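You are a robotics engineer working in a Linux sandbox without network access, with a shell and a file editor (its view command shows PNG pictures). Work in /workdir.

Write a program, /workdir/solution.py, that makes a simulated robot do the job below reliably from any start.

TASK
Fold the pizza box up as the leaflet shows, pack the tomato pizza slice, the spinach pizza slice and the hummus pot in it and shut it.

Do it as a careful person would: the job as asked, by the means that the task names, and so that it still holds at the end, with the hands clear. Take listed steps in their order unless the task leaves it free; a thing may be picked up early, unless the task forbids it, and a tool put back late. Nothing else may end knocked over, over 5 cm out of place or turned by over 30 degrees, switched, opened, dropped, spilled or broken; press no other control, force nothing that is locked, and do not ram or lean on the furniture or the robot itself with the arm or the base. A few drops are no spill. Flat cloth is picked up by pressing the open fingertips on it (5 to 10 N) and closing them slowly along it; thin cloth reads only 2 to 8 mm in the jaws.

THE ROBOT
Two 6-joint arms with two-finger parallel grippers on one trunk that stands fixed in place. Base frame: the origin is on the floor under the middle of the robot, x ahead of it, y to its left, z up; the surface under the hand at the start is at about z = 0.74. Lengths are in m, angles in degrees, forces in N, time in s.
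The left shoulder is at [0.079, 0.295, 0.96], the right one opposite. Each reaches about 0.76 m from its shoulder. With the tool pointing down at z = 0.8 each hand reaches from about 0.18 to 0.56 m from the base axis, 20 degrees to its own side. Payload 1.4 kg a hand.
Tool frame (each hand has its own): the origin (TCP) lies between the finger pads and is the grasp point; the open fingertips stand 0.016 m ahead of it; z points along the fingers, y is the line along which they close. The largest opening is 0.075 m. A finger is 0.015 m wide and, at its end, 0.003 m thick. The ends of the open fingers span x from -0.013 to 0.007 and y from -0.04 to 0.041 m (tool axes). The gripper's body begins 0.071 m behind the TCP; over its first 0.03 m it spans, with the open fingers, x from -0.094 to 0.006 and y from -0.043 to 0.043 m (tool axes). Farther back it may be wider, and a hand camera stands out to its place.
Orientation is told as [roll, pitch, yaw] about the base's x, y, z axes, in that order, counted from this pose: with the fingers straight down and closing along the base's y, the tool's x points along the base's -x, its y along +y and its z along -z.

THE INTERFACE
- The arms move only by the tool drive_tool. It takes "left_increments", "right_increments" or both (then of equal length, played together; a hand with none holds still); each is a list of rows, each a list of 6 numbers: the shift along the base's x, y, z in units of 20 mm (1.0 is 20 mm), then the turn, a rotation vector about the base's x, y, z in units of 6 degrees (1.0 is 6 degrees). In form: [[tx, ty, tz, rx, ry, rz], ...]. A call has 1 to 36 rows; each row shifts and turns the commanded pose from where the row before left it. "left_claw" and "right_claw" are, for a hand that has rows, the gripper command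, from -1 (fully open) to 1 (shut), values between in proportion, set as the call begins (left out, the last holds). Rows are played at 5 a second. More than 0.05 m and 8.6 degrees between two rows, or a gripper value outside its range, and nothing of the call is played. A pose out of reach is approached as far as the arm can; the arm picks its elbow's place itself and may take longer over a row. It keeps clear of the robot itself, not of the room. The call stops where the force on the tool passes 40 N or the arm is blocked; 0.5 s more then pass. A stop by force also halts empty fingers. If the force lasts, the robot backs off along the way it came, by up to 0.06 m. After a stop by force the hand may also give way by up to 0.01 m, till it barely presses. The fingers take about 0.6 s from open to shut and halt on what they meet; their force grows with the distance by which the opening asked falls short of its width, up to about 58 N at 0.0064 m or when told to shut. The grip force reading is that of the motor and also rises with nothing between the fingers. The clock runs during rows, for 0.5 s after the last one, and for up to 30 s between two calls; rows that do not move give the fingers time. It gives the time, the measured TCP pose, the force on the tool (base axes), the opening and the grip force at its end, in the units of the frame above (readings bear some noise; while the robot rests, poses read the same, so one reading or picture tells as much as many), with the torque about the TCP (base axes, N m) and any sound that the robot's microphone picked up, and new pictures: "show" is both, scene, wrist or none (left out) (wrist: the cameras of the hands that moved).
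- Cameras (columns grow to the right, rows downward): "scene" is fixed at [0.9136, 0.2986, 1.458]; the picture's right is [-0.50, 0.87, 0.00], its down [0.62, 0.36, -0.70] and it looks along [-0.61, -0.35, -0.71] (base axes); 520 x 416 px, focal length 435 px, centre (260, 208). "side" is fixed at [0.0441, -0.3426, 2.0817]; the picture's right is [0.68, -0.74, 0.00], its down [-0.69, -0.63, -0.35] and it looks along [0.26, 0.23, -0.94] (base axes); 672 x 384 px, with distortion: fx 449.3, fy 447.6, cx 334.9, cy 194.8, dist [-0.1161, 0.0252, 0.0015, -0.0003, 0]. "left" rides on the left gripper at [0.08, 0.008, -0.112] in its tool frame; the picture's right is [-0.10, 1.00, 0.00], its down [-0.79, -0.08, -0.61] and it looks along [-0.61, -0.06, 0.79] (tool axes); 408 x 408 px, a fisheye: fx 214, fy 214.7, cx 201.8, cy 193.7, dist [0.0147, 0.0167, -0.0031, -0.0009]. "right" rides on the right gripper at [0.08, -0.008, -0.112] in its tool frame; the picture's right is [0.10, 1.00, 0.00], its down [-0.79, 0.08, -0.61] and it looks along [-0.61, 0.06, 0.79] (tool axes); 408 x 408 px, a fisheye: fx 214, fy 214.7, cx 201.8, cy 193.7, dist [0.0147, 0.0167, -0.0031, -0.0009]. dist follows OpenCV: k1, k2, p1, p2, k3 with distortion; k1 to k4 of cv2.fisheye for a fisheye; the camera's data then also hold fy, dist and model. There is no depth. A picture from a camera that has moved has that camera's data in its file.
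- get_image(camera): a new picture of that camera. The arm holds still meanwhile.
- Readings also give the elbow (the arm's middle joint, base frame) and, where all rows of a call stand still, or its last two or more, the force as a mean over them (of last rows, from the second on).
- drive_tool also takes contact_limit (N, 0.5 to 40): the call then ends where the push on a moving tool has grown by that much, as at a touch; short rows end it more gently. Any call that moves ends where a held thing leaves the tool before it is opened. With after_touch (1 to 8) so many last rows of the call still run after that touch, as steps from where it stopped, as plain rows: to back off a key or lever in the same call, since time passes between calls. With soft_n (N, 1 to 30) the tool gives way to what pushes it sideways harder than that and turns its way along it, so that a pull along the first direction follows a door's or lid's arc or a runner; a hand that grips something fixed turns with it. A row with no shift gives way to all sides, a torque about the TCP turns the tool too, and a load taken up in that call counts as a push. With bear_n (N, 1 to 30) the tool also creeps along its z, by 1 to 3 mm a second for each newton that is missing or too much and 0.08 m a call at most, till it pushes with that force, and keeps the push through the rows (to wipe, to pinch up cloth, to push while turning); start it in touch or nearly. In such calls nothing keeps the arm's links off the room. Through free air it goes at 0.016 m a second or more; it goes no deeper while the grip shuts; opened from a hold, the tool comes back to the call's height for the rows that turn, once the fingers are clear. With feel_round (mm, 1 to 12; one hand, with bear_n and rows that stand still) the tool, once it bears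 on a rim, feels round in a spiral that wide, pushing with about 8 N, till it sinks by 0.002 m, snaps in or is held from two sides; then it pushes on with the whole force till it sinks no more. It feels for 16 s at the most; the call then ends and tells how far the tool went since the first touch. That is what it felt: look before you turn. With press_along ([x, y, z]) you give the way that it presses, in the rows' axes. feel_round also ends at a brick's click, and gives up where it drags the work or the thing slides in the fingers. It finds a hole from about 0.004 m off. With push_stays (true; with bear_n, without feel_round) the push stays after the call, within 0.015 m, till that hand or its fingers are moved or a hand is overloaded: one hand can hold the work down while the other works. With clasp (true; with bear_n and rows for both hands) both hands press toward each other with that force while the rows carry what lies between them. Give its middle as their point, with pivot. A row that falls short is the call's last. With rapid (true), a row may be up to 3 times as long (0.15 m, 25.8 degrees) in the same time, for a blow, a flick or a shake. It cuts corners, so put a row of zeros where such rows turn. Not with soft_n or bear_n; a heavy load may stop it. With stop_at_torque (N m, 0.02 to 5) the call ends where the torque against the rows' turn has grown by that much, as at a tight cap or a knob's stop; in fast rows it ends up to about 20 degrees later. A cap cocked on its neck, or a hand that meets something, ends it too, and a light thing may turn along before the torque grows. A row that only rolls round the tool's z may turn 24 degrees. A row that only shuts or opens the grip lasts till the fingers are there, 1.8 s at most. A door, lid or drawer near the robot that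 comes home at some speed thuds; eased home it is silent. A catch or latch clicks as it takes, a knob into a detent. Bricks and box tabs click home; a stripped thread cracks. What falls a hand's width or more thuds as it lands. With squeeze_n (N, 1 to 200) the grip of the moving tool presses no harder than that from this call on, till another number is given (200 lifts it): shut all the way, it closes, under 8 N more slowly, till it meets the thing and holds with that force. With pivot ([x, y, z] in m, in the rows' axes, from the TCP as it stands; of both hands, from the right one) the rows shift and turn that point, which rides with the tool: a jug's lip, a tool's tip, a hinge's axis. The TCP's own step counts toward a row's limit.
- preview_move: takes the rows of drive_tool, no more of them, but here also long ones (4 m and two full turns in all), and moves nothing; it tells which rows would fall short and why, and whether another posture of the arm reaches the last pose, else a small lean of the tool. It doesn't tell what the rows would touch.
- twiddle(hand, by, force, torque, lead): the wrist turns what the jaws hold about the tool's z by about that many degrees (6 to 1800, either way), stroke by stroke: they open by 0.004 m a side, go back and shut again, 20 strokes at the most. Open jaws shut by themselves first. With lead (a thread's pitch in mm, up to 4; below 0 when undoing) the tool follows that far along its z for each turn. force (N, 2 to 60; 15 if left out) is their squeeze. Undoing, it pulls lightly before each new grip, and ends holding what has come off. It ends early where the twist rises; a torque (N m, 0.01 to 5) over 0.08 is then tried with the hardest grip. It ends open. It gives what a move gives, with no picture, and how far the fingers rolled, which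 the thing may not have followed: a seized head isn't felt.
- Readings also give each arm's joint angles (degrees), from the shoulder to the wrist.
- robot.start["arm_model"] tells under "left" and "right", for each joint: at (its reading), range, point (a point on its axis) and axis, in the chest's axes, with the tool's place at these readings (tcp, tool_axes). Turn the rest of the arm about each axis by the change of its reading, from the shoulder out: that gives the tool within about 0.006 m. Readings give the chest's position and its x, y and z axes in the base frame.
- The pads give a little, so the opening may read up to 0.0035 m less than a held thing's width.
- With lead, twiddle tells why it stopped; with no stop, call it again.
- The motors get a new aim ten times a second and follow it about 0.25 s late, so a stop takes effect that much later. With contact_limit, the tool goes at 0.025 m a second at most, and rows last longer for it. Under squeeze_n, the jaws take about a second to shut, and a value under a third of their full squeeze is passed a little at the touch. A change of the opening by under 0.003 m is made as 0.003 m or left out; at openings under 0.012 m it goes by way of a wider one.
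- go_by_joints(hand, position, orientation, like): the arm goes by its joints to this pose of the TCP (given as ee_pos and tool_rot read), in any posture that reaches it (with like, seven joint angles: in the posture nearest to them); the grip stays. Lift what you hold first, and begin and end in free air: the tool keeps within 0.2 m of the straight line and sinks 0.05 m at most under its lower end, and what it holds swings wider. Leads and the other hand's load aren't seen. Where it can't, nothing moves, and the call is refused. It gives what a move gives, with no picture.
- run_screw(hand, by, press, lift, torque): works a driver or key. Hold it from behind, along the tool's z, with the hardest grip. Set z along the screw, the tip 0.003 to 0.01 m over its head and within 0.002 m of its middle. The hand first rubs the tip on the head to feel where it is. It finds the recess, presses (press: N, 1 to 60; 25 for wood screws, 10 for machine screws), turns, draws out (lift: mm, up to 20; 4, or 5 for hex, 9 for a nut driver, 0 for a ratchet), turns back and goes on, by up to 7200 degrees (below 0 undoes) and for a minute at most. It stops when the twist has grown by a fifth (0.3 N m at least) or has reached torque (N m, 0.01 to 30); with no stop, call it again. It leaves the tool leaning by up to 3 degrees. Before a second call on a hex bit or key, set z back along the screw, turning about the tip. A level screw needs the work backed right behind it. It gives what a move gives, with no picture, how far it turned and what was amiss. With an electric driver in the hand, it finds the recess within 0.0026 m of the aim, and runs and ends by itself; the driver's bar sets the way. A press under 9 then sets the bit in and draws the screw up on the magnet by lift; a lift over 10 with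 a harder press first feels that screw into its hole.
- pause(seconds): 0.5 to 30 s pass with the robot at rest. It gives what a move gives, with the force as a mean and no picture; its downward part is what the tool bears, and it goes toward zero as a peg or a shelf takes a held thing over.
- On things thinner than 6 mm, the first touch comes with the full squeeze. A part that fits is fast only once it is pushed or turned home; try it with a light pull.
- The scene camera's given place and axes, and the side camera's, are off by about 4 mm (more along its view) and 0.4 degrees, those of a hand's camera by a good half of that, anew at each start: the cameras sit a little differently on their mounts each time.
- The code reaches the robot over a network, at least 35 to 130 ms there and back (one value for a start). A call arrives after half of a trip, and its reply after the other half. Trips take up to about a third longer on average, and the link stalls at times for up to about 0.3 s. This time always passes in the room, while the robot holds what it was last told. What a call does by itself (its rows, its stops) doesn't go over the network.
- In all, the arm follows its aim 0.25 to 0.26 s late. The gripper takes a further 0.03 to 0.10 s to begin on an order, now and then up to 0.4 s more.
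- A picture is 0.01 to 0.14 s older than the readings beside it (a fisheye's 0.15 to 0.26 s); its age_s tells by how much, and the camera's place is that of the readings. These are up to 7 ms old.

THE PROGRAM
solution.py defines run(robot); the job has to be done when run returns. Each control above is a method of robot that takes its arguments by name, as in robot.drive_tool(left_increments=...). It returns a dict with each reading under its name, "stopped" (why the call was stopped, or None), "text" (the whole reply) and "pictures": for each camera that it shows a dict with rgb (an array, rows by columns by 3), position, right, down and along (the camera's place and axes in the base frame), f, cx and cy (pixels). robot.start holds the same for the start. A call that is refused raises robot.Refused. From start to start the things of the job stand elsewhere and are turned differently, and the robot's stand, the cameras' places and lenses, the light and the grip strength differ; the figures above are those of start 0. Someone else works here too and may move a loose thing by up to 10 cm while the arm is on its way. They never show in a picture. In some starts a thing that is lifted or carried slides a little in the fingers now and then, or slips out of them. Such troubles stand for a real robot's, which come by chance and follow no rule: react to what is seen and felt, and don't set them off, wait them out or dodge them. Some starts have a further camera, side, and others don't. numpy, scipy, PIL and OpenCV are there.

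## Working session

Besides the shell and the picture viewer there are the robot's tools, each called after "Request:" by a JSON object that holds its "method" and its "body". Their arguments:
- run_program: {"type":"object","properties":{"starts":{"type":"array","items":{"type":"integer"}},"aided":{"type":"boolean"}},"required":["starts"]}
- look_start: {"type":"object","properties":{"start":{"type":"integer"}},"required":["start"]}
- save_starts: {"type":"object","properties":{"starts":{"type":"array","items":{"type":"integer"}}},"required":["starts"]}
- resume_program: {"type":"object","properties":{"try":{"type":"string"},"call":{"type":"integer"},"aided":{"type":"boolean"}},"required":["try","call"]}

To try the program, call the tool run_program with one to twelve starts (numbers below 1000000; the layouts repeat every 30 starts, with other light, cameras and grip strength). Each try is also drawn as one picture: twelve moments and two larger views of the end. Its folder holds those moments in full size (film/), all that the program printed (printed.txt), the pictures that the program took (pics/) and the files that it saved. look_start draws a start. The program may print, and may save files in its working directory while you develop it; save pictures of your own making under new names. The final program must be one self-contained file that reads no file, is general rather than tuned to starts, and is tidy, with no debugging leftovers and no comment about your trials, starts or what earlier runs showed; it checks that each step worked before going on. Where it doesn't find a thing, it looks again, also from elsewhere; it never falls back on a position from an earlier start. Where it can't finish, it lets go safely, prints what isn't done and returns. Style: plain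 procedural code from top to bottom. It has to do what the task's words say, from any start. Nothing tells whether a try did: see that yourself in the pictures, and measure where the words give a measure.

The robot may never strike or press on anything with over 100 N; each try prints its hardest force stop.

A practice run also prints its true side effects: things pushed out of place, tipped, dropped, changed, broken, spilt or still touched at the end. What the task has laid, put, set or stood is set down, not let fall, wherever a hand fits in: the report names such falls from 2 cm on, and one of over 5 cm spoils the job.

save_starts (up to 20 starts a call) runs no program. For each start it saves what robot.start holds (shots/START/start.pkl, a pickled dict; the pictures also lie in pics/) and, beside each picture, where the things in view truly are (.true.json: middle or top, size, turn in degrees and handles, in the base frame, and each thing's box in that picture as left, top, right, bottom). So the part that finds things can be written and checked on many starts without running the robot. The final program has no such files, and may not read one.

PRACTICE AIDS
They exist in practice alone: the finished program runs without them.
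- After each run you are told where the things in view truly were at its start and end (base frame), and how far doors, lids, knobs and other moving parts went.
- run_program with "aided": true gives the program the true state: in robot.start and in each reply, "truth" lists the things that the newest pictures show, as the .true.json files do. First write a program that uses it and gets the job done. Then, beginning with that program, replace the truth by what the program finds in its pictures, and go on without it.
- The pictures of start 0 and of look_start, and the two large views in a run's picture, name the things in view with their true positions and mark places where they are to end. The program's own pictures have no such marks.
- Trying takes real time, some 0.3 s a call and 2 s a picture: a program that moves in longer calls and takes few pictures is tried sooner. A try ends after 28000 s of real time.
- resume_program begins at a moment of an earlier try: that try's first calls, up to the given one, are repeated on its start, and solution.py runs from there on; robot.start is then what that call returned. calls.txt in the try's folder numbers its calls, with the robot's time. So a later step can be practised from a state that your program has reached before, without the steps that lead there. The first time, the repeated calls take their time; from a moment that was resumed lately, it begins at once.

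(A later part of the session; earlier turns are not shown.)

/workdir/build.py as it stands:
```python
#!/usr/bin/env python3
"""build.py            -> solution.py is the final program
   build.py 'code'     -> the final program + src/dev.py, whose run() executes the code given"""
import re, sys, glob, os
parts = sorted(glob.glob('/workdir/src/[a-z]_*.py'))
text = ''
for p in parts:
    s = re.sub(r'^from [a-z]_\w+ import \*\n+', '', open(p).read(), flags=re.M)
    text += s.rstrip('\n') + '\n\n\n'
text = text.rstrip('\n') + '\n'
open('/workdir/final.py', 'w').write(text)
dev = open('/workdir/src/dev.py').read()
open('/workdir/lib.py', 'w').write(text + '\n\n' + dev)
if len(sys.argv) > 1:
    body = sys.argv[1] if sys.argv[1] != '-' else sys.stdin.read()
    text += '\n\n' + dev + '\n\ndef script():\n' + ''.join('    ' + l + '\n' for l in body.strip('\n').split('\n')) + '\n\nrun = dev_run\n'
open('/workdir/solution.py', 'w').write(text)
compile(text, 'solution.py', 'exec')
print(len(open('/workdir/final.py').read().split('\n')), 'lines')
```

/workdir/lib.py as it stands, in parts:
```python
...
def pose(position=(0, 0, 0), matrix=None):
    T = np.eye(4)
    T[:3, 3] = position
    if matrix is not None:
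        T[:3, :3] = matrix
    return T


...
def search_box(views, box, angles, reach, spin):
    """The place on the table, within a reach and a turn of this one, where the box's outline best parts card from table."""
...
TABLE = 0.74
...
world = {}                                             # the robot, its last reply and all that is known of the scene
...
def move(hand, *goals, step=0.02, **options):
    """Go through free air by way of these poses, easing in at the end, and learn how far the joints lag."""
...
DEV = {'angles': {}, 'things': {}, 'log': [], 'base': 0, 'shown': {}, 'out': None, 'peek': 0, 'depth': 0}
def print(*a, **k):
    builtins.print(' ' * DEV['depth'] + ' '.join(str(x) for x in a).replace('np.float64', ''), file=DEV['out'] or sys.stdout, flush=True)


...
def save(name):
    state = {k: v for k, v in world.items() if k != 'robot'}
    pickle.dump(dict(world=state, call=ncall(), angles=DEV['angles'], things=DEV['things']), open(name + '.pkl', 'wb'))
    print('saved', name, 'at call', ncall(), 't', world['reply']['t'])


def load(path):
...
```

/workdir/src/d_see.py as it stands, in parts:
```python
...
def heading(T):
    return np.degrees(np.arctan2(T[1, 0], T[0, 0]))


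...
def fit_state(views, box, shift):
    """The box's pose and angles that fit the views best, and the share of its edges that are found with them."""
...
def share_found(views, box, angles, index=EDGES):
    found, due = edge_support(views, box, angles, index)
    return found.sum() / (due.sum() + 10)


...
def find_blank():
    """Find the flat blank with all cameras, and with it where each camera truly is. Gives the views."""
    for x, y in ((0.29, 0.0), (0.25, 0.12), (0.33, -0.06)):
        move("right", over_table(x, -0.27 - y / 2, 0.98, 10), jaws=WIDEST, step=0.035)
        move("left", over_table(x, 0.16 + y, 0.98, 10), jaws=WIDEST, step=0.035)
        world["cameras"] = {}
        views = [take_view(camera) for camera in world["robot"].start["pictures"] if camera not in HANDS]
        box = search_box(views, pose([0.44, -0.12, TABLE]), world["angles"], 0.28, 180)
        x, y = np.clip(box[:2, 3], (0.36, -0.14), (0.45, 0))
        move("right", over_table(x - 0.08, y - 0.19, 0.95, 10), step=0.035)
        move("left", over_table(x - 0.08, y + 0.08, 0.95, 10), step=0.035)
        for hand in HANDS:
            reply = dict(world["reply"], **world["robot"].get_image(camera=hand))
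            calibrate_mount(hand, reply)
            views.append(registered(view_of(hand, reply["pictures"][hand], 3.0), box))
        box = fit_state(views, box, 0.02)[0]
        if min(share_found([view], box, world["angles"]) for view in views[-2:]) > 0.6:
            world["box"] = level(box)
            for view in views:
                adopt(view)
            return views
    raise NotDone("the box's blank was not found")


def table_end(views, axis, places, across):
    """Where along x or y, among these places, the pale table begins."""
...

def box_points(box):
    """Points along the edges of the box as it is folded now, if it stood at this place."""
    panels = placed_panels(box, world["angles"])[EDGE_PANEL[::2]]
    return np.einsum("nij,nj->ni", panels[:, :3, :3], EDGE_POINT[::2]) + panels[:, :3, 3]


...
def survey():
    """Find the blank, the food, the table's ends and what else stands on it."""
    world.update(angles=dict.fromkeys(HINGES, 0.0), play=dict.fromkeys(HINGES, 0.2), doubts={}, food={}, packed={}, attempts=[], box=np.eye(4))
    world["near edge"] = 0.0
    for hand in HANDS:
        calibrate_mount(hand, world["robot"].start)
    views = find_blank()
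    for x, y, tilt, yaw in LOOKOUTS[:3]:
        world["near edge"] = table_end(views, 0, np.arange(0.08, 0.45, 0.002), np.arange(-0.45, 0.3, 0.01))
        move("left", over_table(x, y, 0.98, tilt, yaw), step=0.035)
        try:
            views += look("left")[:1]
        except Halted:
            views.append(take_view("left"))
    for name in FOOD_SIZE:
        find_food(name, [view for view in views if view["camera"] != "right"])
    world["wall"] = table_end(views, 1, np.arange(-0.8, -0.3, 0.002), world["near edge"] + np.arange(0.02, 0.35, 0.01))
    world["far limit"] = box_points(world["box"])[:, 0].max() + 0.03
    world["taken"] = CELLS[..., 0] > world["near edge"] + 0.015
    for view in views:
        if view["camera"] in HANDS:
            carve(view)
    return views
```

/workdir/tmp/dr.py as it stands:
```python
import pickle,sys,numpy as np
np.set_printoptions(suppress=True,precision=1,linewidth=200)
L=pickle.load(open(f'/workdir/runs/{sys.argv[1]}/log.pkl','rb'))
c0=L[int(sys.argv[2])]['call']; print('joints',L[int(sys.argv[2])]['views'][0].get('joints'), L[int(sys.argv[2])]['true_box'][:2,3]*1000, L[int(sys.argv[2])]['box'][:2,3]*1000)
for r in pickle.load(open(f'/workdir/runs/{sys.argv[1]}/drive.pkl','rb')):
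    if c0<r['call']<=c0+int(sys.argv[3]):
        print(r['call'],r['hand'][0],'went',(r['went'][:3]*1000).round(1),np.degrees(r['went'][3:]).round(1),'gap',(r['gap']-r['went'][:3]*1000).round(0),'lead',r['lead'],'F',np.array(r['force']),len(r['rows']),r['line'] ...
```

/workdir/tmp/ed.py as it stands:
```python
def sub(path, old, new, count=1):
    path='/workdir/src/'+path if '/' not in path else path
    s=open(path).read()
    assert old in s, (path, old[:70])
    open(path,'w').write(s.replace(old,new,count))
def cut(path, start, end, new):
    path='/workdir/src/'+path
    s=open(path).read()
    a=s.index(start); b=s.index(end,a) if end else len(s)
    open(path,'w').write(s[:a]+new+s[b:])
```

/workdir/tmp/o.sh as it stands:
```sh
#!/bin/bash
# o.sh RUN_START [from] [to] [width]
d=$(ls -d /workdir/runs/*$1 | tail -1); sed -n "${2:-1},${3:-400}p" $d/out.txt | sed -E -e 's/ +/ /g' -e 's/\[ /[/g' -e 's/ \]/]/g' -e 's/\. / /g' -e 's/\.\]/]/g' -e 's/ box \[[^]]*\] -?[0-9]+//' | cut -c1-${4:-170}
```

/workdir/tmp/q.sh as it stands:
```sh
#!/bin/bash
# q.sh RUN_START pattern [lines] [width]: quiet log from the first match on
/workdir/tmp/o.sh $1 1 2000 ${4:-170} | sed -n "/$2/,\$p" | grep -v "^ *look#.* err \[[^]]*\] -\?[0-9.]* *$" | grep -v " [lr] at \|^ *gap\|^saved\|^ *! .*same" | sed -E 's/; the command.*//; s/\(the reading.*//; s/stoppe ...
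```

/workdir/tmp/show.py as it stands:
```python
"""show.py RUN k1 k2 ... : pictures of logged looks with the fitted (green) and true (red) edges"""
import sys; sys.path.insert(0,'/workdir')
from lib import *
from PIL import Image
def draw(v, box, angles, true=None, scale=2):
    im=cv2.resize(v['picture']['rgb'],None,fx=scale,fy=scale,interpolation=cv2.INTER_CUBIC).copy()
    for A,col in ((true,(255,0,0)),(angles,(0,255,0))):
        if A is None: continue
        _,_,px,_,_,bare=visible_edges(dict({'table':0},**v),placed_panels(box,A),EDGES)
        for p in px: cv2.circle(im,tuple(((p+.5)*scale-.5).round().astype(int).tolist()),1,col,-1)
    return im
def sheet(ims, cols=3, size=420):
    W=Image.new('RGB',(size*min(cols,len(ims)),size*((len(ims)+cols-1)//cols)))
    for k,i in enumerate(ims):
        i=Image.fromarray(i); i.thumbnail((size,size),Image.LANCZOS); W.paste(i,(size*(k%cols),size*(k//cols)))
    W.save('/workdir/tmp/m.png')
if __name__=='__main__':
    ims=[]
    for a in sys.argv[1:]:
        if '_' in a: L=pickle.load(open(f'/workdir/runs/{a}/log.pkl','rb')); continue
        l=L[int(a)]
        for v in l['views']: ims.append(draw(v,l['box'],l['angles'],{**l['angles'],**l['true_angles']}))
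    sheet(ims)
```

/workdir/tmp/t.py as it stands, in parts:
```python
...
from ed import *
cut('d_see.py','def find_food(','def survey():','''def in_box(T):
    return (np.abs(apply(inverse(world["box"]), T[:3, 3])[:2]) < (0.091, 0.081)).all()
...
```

```bash
cd /workdir; ls runs/112_start6 runs/112_start6/pics | head -40; python3 - <<'EOF'
from PIL import Image
import glob
fs=sorted(glob.glob('/workdir/runs/112_start6/pics/*.png'))
print([f.split('/')[-1] for f in fs])
sel=[f for f in fs][:8]
W=Image.new('RGB',(4*340,2*300))
for i,f in enumerate(sel):
    im=Image.open(f).convert('RGB'); im.thumbnail((340,300)); W.paste(im,((i%4)*340,(i//4)*300))
W.save('/workdir/tmp/m.png')
EOF
```

```text
runs/112_start6:
calls.txt
drive.pkl
film
film.png
food.pkl
log.pkl
out.txt
pics
printed.txt
solution.py

runs/112_start6/pics:
000_left.json
000_left.png
000_right.json
000_right.png
000_scene.json
000_scene.png
000_side.json
000_side.png
003_scene.json
003_scene.png
004_side.json
004_side.png
008_left.json
008_left.png
009_right.json
009_right.png
013_scene.json
013_scene.png
014_side.json
014_side.png
018_left.json
018_left.png
019_right.json
019_right.png
023_scene.json
023_scene.png
024_side.json
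['000_left.png', '000_right.png', '000_scene.png', '000_side.png', '003_scene.png', '004_side.png', '008_left.png', '009_right.png', '013_scene.png', '014_side.png', '018_left.png', '019_right.png', '023_scene.png', '024_side.png', '028_left.png', '029_right.png']
```

View /workdir/tmp/m.png

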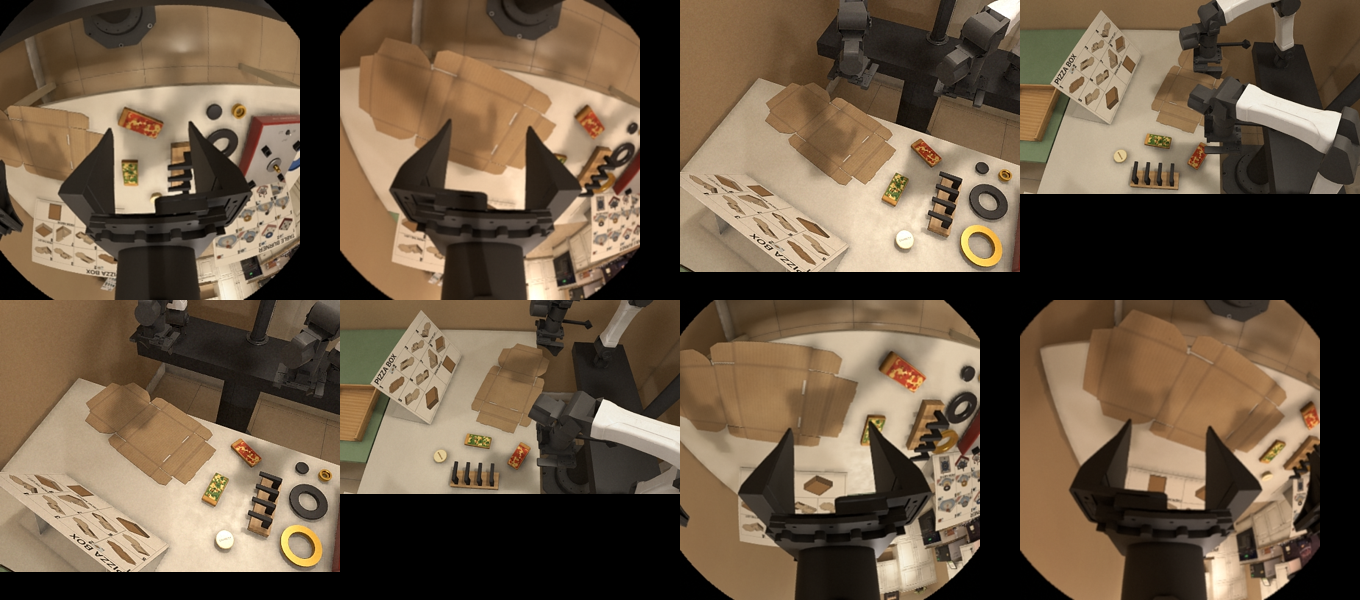

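```bash
cd /workdir; sed -n '/^def make_view/,/^def scan_angles/p' src/b_track.py; sed -n '/^def edge_support/,/^def [a-z_]*(/p' src/b_track.py | head -40; cat tmp/regs.py | head -40
```

```text
def make_view(picture, camera, centre, covariance, table):
    """A picture with its camera's pose and how unsure that is, where the table begins, and maps of what it shows."""
    rgb = picture["rgb"].astype(np.float32)
    soft = cv2.GaussianBlur(rgb, (0, 0), 1.2) + 3
    low, high = np.percentile(soft[..., 2], [80, 97])
    white = np.median(soft[(soft[..., 2] >= low) & (soft[..., 2] <= high)], 0)
    shade = np.log(soft / white)
    brown = shade[..., 0] - shade[..., 2]
    dark = (shade[..., 0] < -2.2) | (shade[..., 0] < -0.85) & (brown < 0.05 - 0.3 * shade[..., 0])
    dark = cv2.morphologyEx(dark.astype(np.uint8), cv2.MORPH_OPEN, np.ones((3, 3), np.uint8))
    _, labels, blots, _ = cv2.connectedComponentsWithStats(dark)
    dark *= blots[labels, cv2.CC_STAT_AREA] > 250
    return {"picture": picture, "pose": camera, "given": camera, "centre": centre, "covariance": covariance, "table": table, "shade": shade, "brown": brown,
            "light": np.log(cv2.GaussianBlur(0.4 * rgb[..., 1] + 0.6 * rgb[..., 2], (0, 0), 0.6) + 20),
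            "free": 1 - cv2.dilate(dark, np.ones((3, 3), np.uint8)).astype(np.float32)}


def edge_strength(view, pixel, normal, bare, reach):
    """How much of an edge there is at each half pixel across the edge points, and where that can be told."""
    steps = np.arange(-reach - 2, reach + 2.01, 0.5)
    line = pixel[:, None] + steps[None, :, None] * normal[:, None]
    along = 1.5 * normal[:, None, ::-1] * [1, -1]
    light = sum(sample(view["light"], line + k * along) for k in (-1, 0, 1)) / 3
    free = sample(view["free"], line) > 0.9
    free = free[:, :-8] & free[:, 8:] & free[:, 4:-4]
    step = light[:, 6:-2] - light[:, 2:-6]
    furrow = np.minimum(light[:, :-8], light[:, 8:]) - light[:, 4:-4]
    return np.where(bare[:, None], step / 0.16, np.maximum(np.abs(step), 2 * furrow) / 0.09) * free, free, steps[4:-4]


def edge_support(views, box, angles, index=EDGES, reach=1.0):
    """For each of these edge points, summed over the views: the weight with which it is found, and is to be seen."""
    found, due = np.zeros((2, len(EDGES)))
    panels = placed_panels(box, angles)
    for view in views:
        seen, _, pixel, normal, weight, bare = visible_edges(view, panels, index)
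        if len(seen):
            strength, free, _ = edge_strength(view, pixel, normal, bare, reach)
            weight = weight * free.all(1) * np.where(bare, 1.0, 0.6)
            found[seen] += weight * np.clip(strength.max(1) * 1.5 - 0.5, 0, 1)
            due[seen] += weight
    return found, due


def match_edges(view, panels, index, reach):
    """Look for the card's edge across each visible edge point."""
    index, point, pixel, normal, weight, bare = visible_edges(view, panels, index)
    keep = bare | (reach < 7)
    index, point, pixel, normal, weight, bare = (a[keep] for a in (index, point, pixel, normal, weight, bare))
    if len(index) == 0:
        return index, point, pixel, normal, weight
    strength, _, steps = edge_strength(view, pixel, normal, bare, reach)
    peak = (strength[:, 1:-1] >= np.maximum(strength[:, :-2], strength[:, 2:])) & (strength[:, :-2] * strength[:, 2:] > 0)
    j = 1 + np.argmax(peak * np.minimum(strength, 2.5)[:, 1:-1] * np.exp(-0.6 * (steps[1:-1] / reach) ** 2), 1)
    i = np.arange(len(j))
    a, b, c = strength[i, j - 1], strength[i, j], strength[i, j + 1]
    shift = steps[j] + 0.5 * np.clip(0.5 * (a - c) / (a - 2 * b + c - 1e-9), -1, 1)
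    good = peak[i, j - 1] & (b > 0.6)
    local = np.einsum("nji,nj->ni", panels[EDGE_PANEL[index], :3, :3], point - panels[EDGE_PANEL[index], :3, 3])
    return [a[good] for a in (index, local, pixel + shift[:, None] * normal, normal, weight * np.where(bare, 1.0, 0.4))]


def pixel_slopes(picture, back, point, normal):
    """The points' pixels, and how fast these move along the normals as the points move in space."""
    pixels = project(picture, apply(back, point + np.vstack([np.zeros(3), np.eye(3) * 1e-4])[:, None]))
    return pixels[0], dot(pixels[1:] - pixels[0], normal)[..., 0].T / 1e-4


def fit_box(views, box, angles, box_spread, angle_spread, reaches, index=EDGES):
    """Adjust the box's pose, its fold angles and the cameras' poses till the card's edges match the pictures."""
    size = 6 + len(HINGES)
    prior = np.zeros((size + 6 * len(views),) * 2)
    prior[:size, :size] = np.diag(np.r_[box_spread, [angle_spread[name] for name in HINGES]] ** -2.0)
    for k, view in enumerate(views):
        prior[size + 6 * k:size + 6 * k + 6, size + 6 * k:size + 6 * k + 6] = np.linalg.inv(view["covariance"])
    strayed = [view["pose"] @ inverse(view["given"]) for view in views]
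    moved = np.r_[np.zeros(size), *(np.r_[apply(T, view["centre"]) - view["centre"], turn_vector(T[:3, :3])] for T, view in zip(strayed, views))]
    angles = dict(angles)
    for reach in reaches:
        matches = [match_edges(view, placed_panels(box, angles), index, reach) for view in views]
        for _ in range(3):
            panels = placed_panels(box, angles)
            information, pull = prior.copy(), prior @ moved
            for k, (view, (seen, local, found, normal, weight)) in enumerate(zip(views, matches)):
                point = np.einsum("nij,nj->ni", panels[EDGE_PANEL[seen], :3, :3], local) + panels[EDGE_PANEL[seen], :3, 3]
                pixel, slope = pixel_slopes(view["picture"], inverse(view["pose"]), point, normal)
                J = np.zeros((len(seen), len(prior)))
                J[:, :3], J[:, 3:6] = slope, np.radians(np.cross(point - box[:3, 3], slope))
                moment = np.cross(point, slope)
                for j, name in enumerate(HINGES):
                    axis, crease = panels[j + 1, :3, :3] @ PANELS[name][2], apply(panels[j + 1], PANELS[name][1])
                    J[:, 6 + j] = np.radians(moment @ axis + slope @ np.cross(crease, axis)) * MOVED_BY[EDGE_PANEL[seen], j]
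                J[:, size + 6 * k:size + 6 * k + 6] = -np.c_[slope, np.radians(np.cross(point - view["centre"], slope))]
                error = dot(pixel - found, normal)[:, 0]
                weight = 0.3 * weight / (max(0.6, reach / 5) ** 2 + error ** 2)
                information += J.T @ (J * weight[:, None])
                pull += J.T @ (weight * error)
            step = -np.linalg.solve(information, pull)
            moved += step
            box = pose(step[:3]) @ about(box[:3, 3], step[3:6]) @ box
            for j, name in enumerate(HINGES):
                angles[name] += step[6 + j]
            for view, d in zip(views, step[size:].reshape(-1, 6)):
                view["pose"] = pose(d[:3]) @ about(view["centre"], d[3:]) @ view["pose"]
    return box, angles, np.sqrt(np.diag(np.linalg.inv(information)))


def scan_angles(views, box, tries, index, reach):
def edge_support(views, box, angles, index=EDGES, reach=1.0):
    """For each of these edge points, summed over the views: the weight with which it is found, and is to be seen."""
    found, due = np.zeros((2, len(EDGES)))
    panels = placed_panels(box, angles)
    for view in views:
        seen, _, pixel, normal, weight, bare = visible_edges(view, panels, index)
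        if len(seen):
            strength, free, _ = edge_strength(view, pixel, normal, bare, reach)
            weight = weight * free.all(1) * np.where(bare, 1.0, 0.6)
            found[seen] += weight * np.clip(strength.max(1) * 1.5 - 0.5, 0, 1)
            due[seen] += weight
    return found, due


def match_edges(view, panels, index, reach):
import pickle,sys,numpy as np
for n in sys.argv[1:]:
    R=pickle.load(open(f'/workdir/tmp/{n}.pkl','rb'))
    E=[(abs(r['err'].get('bend' if k in('top','inner') else k,0)),r['run'][2:].replace('_start','/'),r['i'],k,r['err'].get('bend' if k in('top','inner') else k,0),r['share']) for r in R for k in r['doubts'] if k!='top']
    e=np.array([x[0] for x in E])
    print(n,len(R),'share %.3f'%np.mean([r['share'] for r in R]),'low',sum(r['share']<0.56 for r in R),'median %.2f'%np.median(e),'>4:',(e>4).sum(),'>8:',(e>8).sum(),'yaw %.2f'%np.mean([abs(r['yaw']) for r in R]))
    print('  ','; '.join(f'{x[1]}#{x[2]} {x[3]} {x[4]:.0f}' for x in sorted(E,reverse=True)[:22] if x[0]>6))
```

```bash
cd /workdir; sed -n '/^def visible_edges/,/^def [a-z_]*(/p' src/b_track.py; python3 - <<'EOF'
import sys; sys.path.insert(0,'/workdir/tmp')
from ed import *
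sub('d_see.py','''        box = fit_state(views, box, 0.02)[0]
        if min(''','''        box = fit_state(views, box, 0.02)[0]
        print("shares", np.array([share_found([view], box, world["angles"]) for view in views]).round(2).tolist(), world["near edge"], (box[:2, 3] * 1000).round(0), heading(box))
        if min(''')
EOF
./build.py - <<'EOF'
try:
    survey()
except NotDone as e:
    print(e)
print(DEV['things']['pizza box'])
EOF
```

```text
def visible_edges(view, panels, index):
    """The edge points within a picture: numbers, places, pixels, normals, weights, and which border on the table."""
    picture = view["picture"]
    eye = view["pose"][:3, 3]
    index, point, along, aside, bare = edges_from(eye, panels, index)
    behind = eye + (point - eye) * ((eye[2] - panels[0, 2, 3]) / np.maximum(eye[2] - point[:, 2], 0.001))[:, None]
    bare &= behind[:, 0] > view["table"] + 0.004
    local = apply(inverse(view["pose"]), np.stack([point, point + along * 0.001, point + aside * 0.001]))
    pixel, ahead, beside = project(picture, local)
    tangent = ahead - pixel
    length = np.sqrt(dot(tangent, tangent)) + 1e-9
    normal = tangent[:, ::-1] * [1, -1] / length
    normal *= np.where(dot(normal, beside - pixel) < 0, -1, 1)
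    seen = (pixel > 4).all(1) & (pixel < np.array(picture["rgb"].shape[1::-1]) - 5).all(1) & (local[0, :, 2] > 0.01)
    return [a[seen] for a in (index, point, pixel, normal, np.minimum(1.0, length[:, 0] * 1.5), bare)]


def make_view(picture, camera, centre, covariance, table):
2287 lines
```

Request:
{"method": "run_program", "body": {"starts": [6], "aided": true}}

```text
start 6: the program ran to its end; ended at 33 s after 24 calls; force stops 0; side effects: none; picture: runs/113_start6/film.png
truly, at the start (base frame, m): pizza box middle [0.467, -0.195, 0.741], turned 163.0 degrees; tomato pizza slice middle [0.413, 0.104, 0.748], turned 150.0 degrees; pizza box inside top [0.466, -0.196, 0.743], turned 163.0 degrees; spinach pizza slice middle [0.582, 0.051, 0.748], turned -97.0 degrees; hummus pot middle [0.722, 0.125, 0.75], turned -52.0 degrees; pizza box right side middle [0.356, -0.16, 0.741], turned to 0.0 degrees (shut 90.0, open 0.0); pizza box right back ear middle [0.325, -0.262, 0.741], turned to 0.0 degrees (shut 90.0, open 0.0); pizza box right front ear middle [0.388, -0.058, 0.741], turned to -0.0 degrees (shut 90.0, open 0.0); pizza box back wall middle [0.435, -0.296, 0.741], turned to -0.0 degrees (shut 90.0, open 0.0); pizza box front wall middle [0.498, -0.093, 0.741], turned to -0.0 degrees (shut 90.0, open 0.0); pan support middle [0.509, 0.194, 0.781], turned 90.0 degrees; pizza box wall top middle [0.506, -0.067, 0.741], turned to -0.0 degrees (shut 90.0, open 0.0); pizza box right lid wing middle [0.303, -0.365, 0.741], turned to 0.0 degrees (shut 90.0, open 0.0); small enamel disc middle [0.398, 0.29, 0.747], turned -90.0 degrees; pizza box inner wall middle [0.514, -0.04, 0.741], turned to -0.0 degrees (shut 90.0, open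 0.0); pizza box lid middle [0.405, -0.393, 0.741], turned to -0.0 degrees (shut 90.0, open 0.0)
truly, at the end (base frame, m): pizza box middle [0.467, -0.195, 0.741], turned 163.0 degrees; tomato pizza slice middle [0.413, 0.104, 0.748], turned 150.0 degrees; pizza box inside top [0.466, -0.196, 0.743], turned 163.0 degrees; spinach pizza slice middle [0.582, 0.051, 0.748], turned -97.0 degrees; hummus pot middle [0.722, 0.125, 0.75], turned -52.0 degrees; pizza box right front ear middle [0.388, -0.058, 0.741], turned to -0.0 degrees (shut 90.0, open 0.0); pizza box back wall middle [0.435, -0.296, 0.741], turned to -0.0 degrees (shut 90.0, open 0.0); pizza box right lid wing middle [0.303, -0.365, 0.741], turned to 0.0 degrees (shut 90.0, open 0.0); pizza box lid middle [0.405, -0.393, 0.741], turned to -0.0 degrees (shut 90.0, open 0.0); pizza box right back ear middle [0.325, -0.262, 0.741], turned to 0.0 degrees (shut 90.0, open 0.0); pizza box right side middle [0.356, -0.16, 0.741], turned to 0.0 degrees (shut 90.0, open 0.0); pizza box front wall middle [0.498, -0.093, 0.741], turned to -0.0 degrees (shut 90.0, open 0.0); pizza box wall top middle [0.506, -0.067, 0.741], turned to -0.0 degrees (shut 90.0, open 0.0); pizza box inner wall middle [0.514, -0.04, 0.741], turned to -0.0 degrees (shut 90.0, open 0.0); pizza box lid flap middle [0.377, -0.485, 0.741], turned to 0.0 degrees (shut 90.0, open 0.0); pizza box left lid wing middle [0.506, -0.427, 0.741], turned to 0.0 degrees (shut 90.0, open 0.0)
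truly, parts that move: pizza box right side turns from 90 (shut) to 0 (open) degrees: 0 at the start, 0 to 0 on the way, 0 at the end; pizza box right back ear turns from 90 (shut) to 0 (open) degrees: 0 at the start, 0 to 0 on the way, 0 at the end; pizza box right front ear turns from 90 (shut) to 0 (open) degrees: -0 at the start, -0 to -0 on the way, -0 at the end; pizza box back wall turns from 90 (shut) to 0 (open) degrees: -0 at the start, -0 to -0 on the way, -0 at the end; pizza box front wall turns from 90 (shut) to 0 (open) degrees: -0 at the start, -0 to -0 on the way, -0 at the end; pizza box wall top turns from 90 (shut) to 0 (open) degrees: -0 at the start, -0 to -0 on the way, -0 at the end; pizza box right lid wing turns from 90 (shut) to 0 (open) degrees: 0 at the start, 0 to 0 on the way, 0 at the end; pizza box inner wall turns from 90 (shut) to 0 (open) degrees: -0 at the start, -0 to -0 on the way, -0 at the end
```

```bash
cd /workdir; cat runs/113_start6/out.txt | cut -c1-250
```

```text
> survey 
 shares [0.81, 0.78, 0.71, 0.57] 0.0 [ 464. -192.] -17.21785426002192
 shares [0.81, 0.78, 0.7, 0.59] 0.0 [ 465. -192.] -17.217271112260203
 shares [0.8, 0.79, 0.7, 0.58] 0.0 [ 464. -192.] -17.204591518132464
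 ! NotDone the box's blank was not found
the box's blank was not found
{'name': 'pizza box', 'centre': [0.467, -0.195, 0.741], 'size': [0.183, 0.163, 0.003], 'yaw': 163.0, 'tilt': 0, 'foot_top_z': [0.74, 0.743]}
end: call 24 t 32.7 real 17 s cpu 4 s
```

```bash
cd /workdir; python3 - <<'EOF'
import sys; sys.path.insert(0,'/workdir/tmp')
from ed import *
sub('d_see.py','''    for x, y in ((0.29, 0.0), (0.25, 0.12), (0.33, -0.06)):''','''    for x, y, enough in ((0.29, 0.0, 0.6), (0.25, 0.12, 0.55), (0.33, -0.06, 0.5)):''')
sub('d_see.py','''        box = search_box(views, pose([0.44, -0.12, TABLE]), world["angles"], 0.28, 180)
''','''        find_near_edge(views)
        box = search_box(views, pose([0.44, -0.12, TABLE]), world["angles"], 0.28, 180)
''')
sub('d_see.py','''for view in views[-2:]) > 0.6:''','''for view in views[-2:]) > enough:''')
sub('d_see.py','''def box_points(box):''','''def find_near_edge(views):
    world["near edge"] = table_end(views, 0, np.arange(0.08, 0.45, 0.002), np.arange(-0.45, 0.3, 0.01))
    for view in views:
        view["table"] = world["near edge"]


def box_points(box):''')
sub('d_see.py','''        world["near edge"] = table_end(views, 0, np.arange(0.08, 0.45, 0.002), np.arange(-0.45, 0.3, 0.01))
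        move("left"''','''        find_near_edge(views)
        move("left"''')
EOF
tmp/q.sh 112_start7 "raise_lid_parts" 50; tmp/q.sh 112_start7 "fold_ears" 22;  tmp/q.sh 112_start7 "survey" 16
```

```text
> raise_lid_parts 
 station near wing 0.380 -0.050 6 cost 0, here 1920
 > carry_box 
 > first_lift near wing -220 5
 pinched -40.6, inner finger at [29.2 -7.3 3.6]
 rolled []
 > first_lift near wing -220
 pinched -40.6, inner finger at [35 -8.7 -0.3]
 rolled []
 station near wing 0.380 -0.050 6 cost 0, here 29
 > carry_box 
 > first_lift near wing -220 3
 pinched -40.6, inner finger at [30.6 -6.2 2.9]
 rolled []
 > first_lift far wing -220 5
 pinched 0.6, inner finger at [0.1 -1 4]
 rolled [(0.3), (0.1), (-2.9), (-3.1), (-3.1), (-3.1), (-3.1)]
 > first_lift flap 0 5
 look#52 right 0.74err [12 4] 0.0 {fw: 14} 
 pinched -9.0, inner finger at [5.7 0.5 3.1]
 rolled [(-9.0), (-30.0)]
 > first_lift flap 0
 pinched -10.6, inner finger at [5.1 1.4 3.1]
 rolled [(-40.1)]
 station lid 0.380 -0.050 6 cost 0, here 3
 > carry_box 
 > first_lift flap 0 3
 pinched -6.7, inner finger at [6.1 3.5 4.2]
 rolled [(-6.9), (-6.9), (-23.7)]
 > press_down left 0 -58 26
 > sweep far wing -187 165
 look#59 right 0.63err [6 10] 1.2 {back: 3, fw: 65} 
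 felt ((71.06657693030512), (31.76888146359461))
 look#60 right 0.74err [3 7] 1.6 {back: 0, fw: 112} 
 felt ((112.05155995133605), (34.977262113025276))
 swept to 164 lever 35 extra 3.6
 look#61 right 0.83err [4 6] 1.6 {fw: 97} OFF {fw: 93/97}
> raise_lid_parts 
 > first_lift near wing -220 5
 pinched -40.6, inner finger at [23.5 -2.8 2.3]
 rolled []
 > first_lift near wing -220
 pinched -40.6, inner finger at [22.7 -3 1.4]
 rolled []
 station near wing 0.380 -0.050 6 cost 0, here 11
 > carry_box 
 > first_lift near wing -220 3
 pinched -40.6, inner finger at [24.7 -0.8 3.6]
 rolled []
 station lid 0.380 -0.050 6 cost 0, here 4
> fold_ears 
 station ears 0.360 -0.173 12 cost 0, here 33
 > carry_box 
 station ears 0.360 -0.173 12 cost 0, here 6
 > press_down left 55 172 16
 > twist_ear far back ear
 look#23 right 0.75err [6 1] 1.1 {front: -2, top: -4, inner: 6} OFF {bend: 13/2}
 look#24 right 0.77err [5 4] 0.6 {fbe: 82} OFF {bend: 11/2}
 > twist_ear near back ear
 look#25 right 0.79err [5 4] 0.5 OFF {bend: 11/2}
 look#26 right 0.86err [4 5] 0.6 {nbe: 84, front: 0} OFF {bend: 9/0}
 > twist_ear near front ear
 look#27 right 0.80err [4 1] 0.3 OFF {bend: 5/0}
 NOTE right hand out of reach, approached as far as the arm can: row 2 (row 2: the arm would meet the robot's body; short by 0.008 m and 0.0 degrees)
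 NOTE right hand out of reach, approached as far as the arm can: row 1 (row 1: the arm would meet the robot's body; short by 0.01 m and 0.0 degrees)
 NOTE right hand out of reach, approached as far as the arm can: row 1 (row 1: the arm would meet the robot's body; short by 0.011 m and 0.0 degrees)
 NOTE right hand out of reach, approached as far as the arm can: row 2 (row 2: the arm would meet the robot's body; short by 0.009 m and 0.0 degrees)
 STOPPED (right hand): the arm was blocked (hand on the robot's body)
 ! Halted (right hand): the arm was blocked (hand on the robot's body)
> clear_hands 
look#28 left,right,scene,side 0.88err [5 -0] -0.1 {top: -2, inner: 10} 
> fold_ears 
> survey 
 food#0 tomato 3.16 err [3 1] 0
 food#1 spinac 3.30 err [0 3] -3
 food#2 hummus 2.51 err [4 -0]
> raise_near_side 
 station start 0.390 -0.135 -20 cost 0, here 192
 > slide_blank 
 > press_down right -20 -25 8
 station start 0.400 -0.135 -17 cost 0, here 22
 > slide_blank 
 > press_down right -20 -25 8
 station start 0.400 -0.135 -17 cost 0, here 5
 > slide_blank 
 > press_down right -20 -25 8
 > first_lift near side 0 5
 pinched 3.6, inner finger at [-3.4 3 3.1]
```

View /workdir/runs/112_start7/film.png

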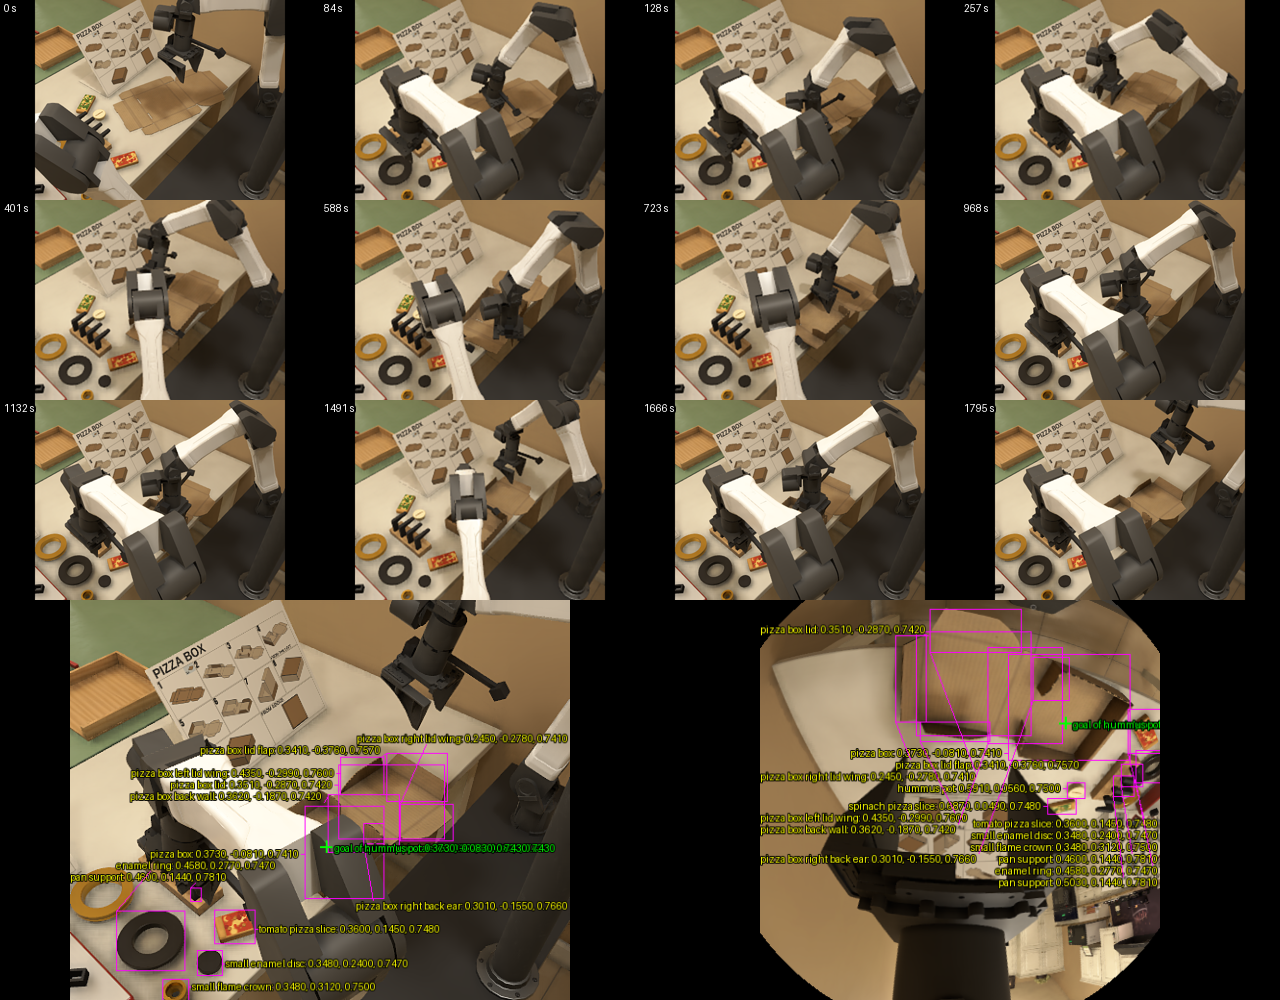

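```bash
cd /workdir; python3 - <<'EOF'
import pickle,glob
for run in ('112','104','100'):
  for p in sorted(glob.glob(f'runs/{run}_start*/01_survey.pkl'),key=lambda p:int(p.split('start')[1].split('/')[0])):
    s=pickle.load(open(p,'rb'))['world']
    print(p.split('/')[1],round(s['near edge'],3),round(s['wall'],3),round(s['far limit'],3),end=' | ')
  print()
EOF
tmp/o.sh 112_start7 1 2000 200 | sed -n '/raise_lid_parts/,$p' | head -24; ls shots | head -3; ls shots/7 shots/7/pics
```

```text
112_start7 0.28 -0.678 0.662 | 112_start13 0.328 -0.628 0.687 | 112_start18 0.282 -0.578 0.656 | 112_start19 0.324 -0.626 0.672 | 112_start20 0.282 -0.532 0.645 | 112_start23 0.276 -0.628 0.633 | 112_start24 0.336 -0.638 0.728 | 112_start25 0.282 -0.63 0.652 | 112_start26 0.23 -0.586 0.641 | 112_start27 0.23 -0.576 0.647 | 112_start29 0.274 -0.584 0.653 | 
104_start13 0.328 -0.628 0.687 | 104_start19 0.326 -0.626 0.675 | 104_start20 0.278 -0.532 0.643 | 104_start21 0.184 -0.578 0.538 | 104_start22 0.232 -0.472 0.596 | 104_start23 0.274 -0.624 0.632 | 104_start24 0.334 -0.638 0.727 | 104_start25 0.276 -0.628 0.647 | 104_start26 0.226 -0.588 0.639 | 104_start27 0.228 -0.572 0.648 | 104_start28 0.228 -0.57 0.564 | 104_start29 0.274 -0.586 0.654 | 
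100_start8 0.28 -0.636 0.668 | 100_start9 0.284 -0.668 0.649 | 100_start10 0.328 -0.49 0.683 | 100_start11 0.232 -0.58 0.569 | 100_start12 0.22 -0.526 0.705 | 100_start13 0.328 -0.628 0.687 | 100_start14 0.224 -0.576 0.641 | 100_start15 0.18 -0.528 0.581 | 100_start16 0.228 -0.578 0.659 | 100_start17 0.234 -0.58 0.602 | 100_start18 0.282 -0.572 0.657 | 
> raise_lid_parts 
 station near wing 0.380 -0.050 6 cost 0, here 1920
 > carry_box 
 look#44 right 0.90 corr [1 1 2] err [6 2] 0.3 
 look#45 right,scene,side 0.89 corr [-1 -1 -2] err [4 1] 0.3 
 > first_lift near wing -220 5
 look#46 right 0.79 corr [0 0 1] err [4 3] 0.2 
 pinched -40.6, inner finger at [29.2 -7.3 3.6]
 rolled []
 > first_lift near wing -220
 look#47 right 0.78 corr [1 1 -1] err [4 5] 0.4 
 pinched -40.6, inner finger at [35 -8.7 -0.3]
 rolled []
 station near wing 0.380 -0.050 6 cost 0, here 29
 > carry_box 
 look#48 right 0.87 corr [2 0 -1] err [5 5] 1.5 
 look#49 right,scene,side 0.90 corr [-1 -1 -0] err [5 0] 0.5 
 > first_lift near wing -220 3
 look#50 right 0.80 corr [0 0 1] err [5 2] 0.5 
 pinched -40.6, inner finger at [30.6 -6.2 2.9]
 rolled []
 > first_lift far wing -220 5
 look#51 right 0.81 corr [2 2 -4] err [7 4] 0.9 
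 pinched 0.6, inner finger at [0.1 -1 4]
0
1
10
shots/7:
pics
start.pkl

shots/7/pics:
000_left.json
000_left.png
000_left.true.json
000_right.json
000_right.png
000_right.true.json
000_scene.json
000_scene.png
000_scene.true.json
000_side.json
000_side.png
000_side.true.json
```

```bash
cd /workdir; grep saved runs/112_start7/out.txt; python3 - <<'EOF'
import pickle,numpy as np
np.set_printoptions(suppress=True,precision=1,linewidth=200)
L=pickle.load(open('runs/112_start7/log.pkl','rb'))
for i in range(44,51): print(i,L[i]['call'],L[i]['things']['pizza box']['centre'],L[i]['things']['pizza box']['yaw'],L[i]['box'][:2,3]*1000)
EOF
python3 tmp/dr.py 112_start7 46 12 | cut -c1-200; python3 tmp/show.py 112_start7 46 47
```

```text
saved 01_survey at call 14 t 21.8
saved 02_raise_near_side at call 113 t 222.2
saved 03_raise_far_side at call 209 t 406.4
saved 04_fold_ears at call 351 t 649.8
saved 05_fold_front at call 461 t 855.6
saved 06_raise_lid_parts at call 707 t 1272.2
saved 07_raise_lid_parts at call 850 t 1522.0
saved 08_raise_lid_parts at call 910 t 1634.1
saved 09_raise_lid_parts at call 995 t 1777.5
44 463 [0.335, -0.158, 0.741] 180.0 [ 341.1 -155.8]
45 481 [0.375, -0.056, 0.741] -175.0 [379.1 -54.8]
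46 483 [0.375, -0.056, 0.741] -175.0 [379.1 -52.6]
47 499 [0.372, -0.057, 0.742] -177.0 [375.3 -51.9]
48 515 [0.37, -0.058, 0.742] -179.0 [375.  -52.9]
49 533 [0.375, -0.062, 0.742] -176.0 [379.6 -61.6]
50 535 [0.375, -0.062, 0.742] -176.0 [379.5 -59.4]
joints [ 13.9   8.  143.   27.2  89.6 -81.1] [375. -56.] [379.1 -52.6]
484 r went [ -1.    2.9 -18.7] [-0.6 -0.1  0.8] gap [ -7.  -0. -16.] lead [  2.2   7.2   3.5 -10.1   1.3   1.5] F [0.3 1.4 3. ] 9 move:846 
485 r went [-2.2 -0.7  0.2] [-0.1  0.5 -0. ] gap [ -4.  -0. -15.] lead [ 1.1  3.1  1.9 -4.6  1.4  1.5] F [ 1.1 -0.4  1.3] 3 settle:875 
486 r went [1.7 0.7 0.7] [ 0.  -0.4  0. ] gap [ -6.  -1. -16.] lead [ 1.1  3.1  1.9 -5.1  1.3  1.5] F [ 0.  -1.   4.7] 3 settle:875 
487 r went [ 0.5 -0.5 -0.1] [-0.   0.1 -0.2] gap [ -7.  -1. -16.] lead [ 1.1  3.2  2.  -4.9  1.3  1.4] F [-0.5 -0.1  3.5] 3 settle:875 
488 r went [-0.4 -0.1 -0.3] [ 0.  -0.1  0. ] gap [ -6.  -0. -16.] lead [ 1.2  3.   2.2 -5.   1.3  1.5] F [ 0.4 -1.7  2.6] 3 settle:875 
489 r went [ 0.1 -0.2  0.1] [ 0.1 -0.1  0. ] gap [ -6.  -0. -16.] lead [ 1.2  3.2  2.  -4.8  1.3  1.5] F [ 0.8 -1.7  2.6] 3 settle:875 
490 r went [  0.3   0.6 -10.1] [ 0.  -0.1  0.1] gap [ -7.  -1. -16.] lead [ 1.3  5.7  2.3 -7.5  1.3  1.5] F [ 0.2 -0.9  2.5] 12 move:846 
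491 r went [-15.7   0.4  -8.2] [ 0.8  3.1 -0.1] gap [-11.   4. -18.] lead [ 1.2  5.2  3.  -4.4 -2.   1.6] F [ 0.9 -0.8  6.1] 5 first_lift:1397 
492 r went [10.5  4.  -0.1] [ 1.2 -0.  -0.1] gap [ -8.   1. -16.] lead [ 0.3  4.8 -1.1 -2.8 -1.1  0.1] F [-1.9  0.8  3.9] 9 first_lift:1398 
493 r went [-3.8  3.8 -0.1] [ 2.3  1.5 -0. ] gap [-24.   5. -18.] lead [ 0.   3.5  2.  -1.1 -5.2 -0.1] F [ 3.5 -0.2  5.6] 6 first_lift:1400 
494 r went [-0.2 -0.4 -0.1] [ 0.1  0.  -0.1] gap [-31.   3. -22.] lead [ 1.1  4.6  3.  -3.2 -1.9  1.4] F [ 3.5  0.9 11.4] 4 first_lift:1401 
495 r went [ 6.   1.5 18.6] [ 1.  -0.  -0.1] gap [ 3. -0. -5.] lead [ 0.1 -2.6 -1.4  2.5  0.3  0. ] F [ 0.4  1.  -4.1] 8 first_lift:1415 
```

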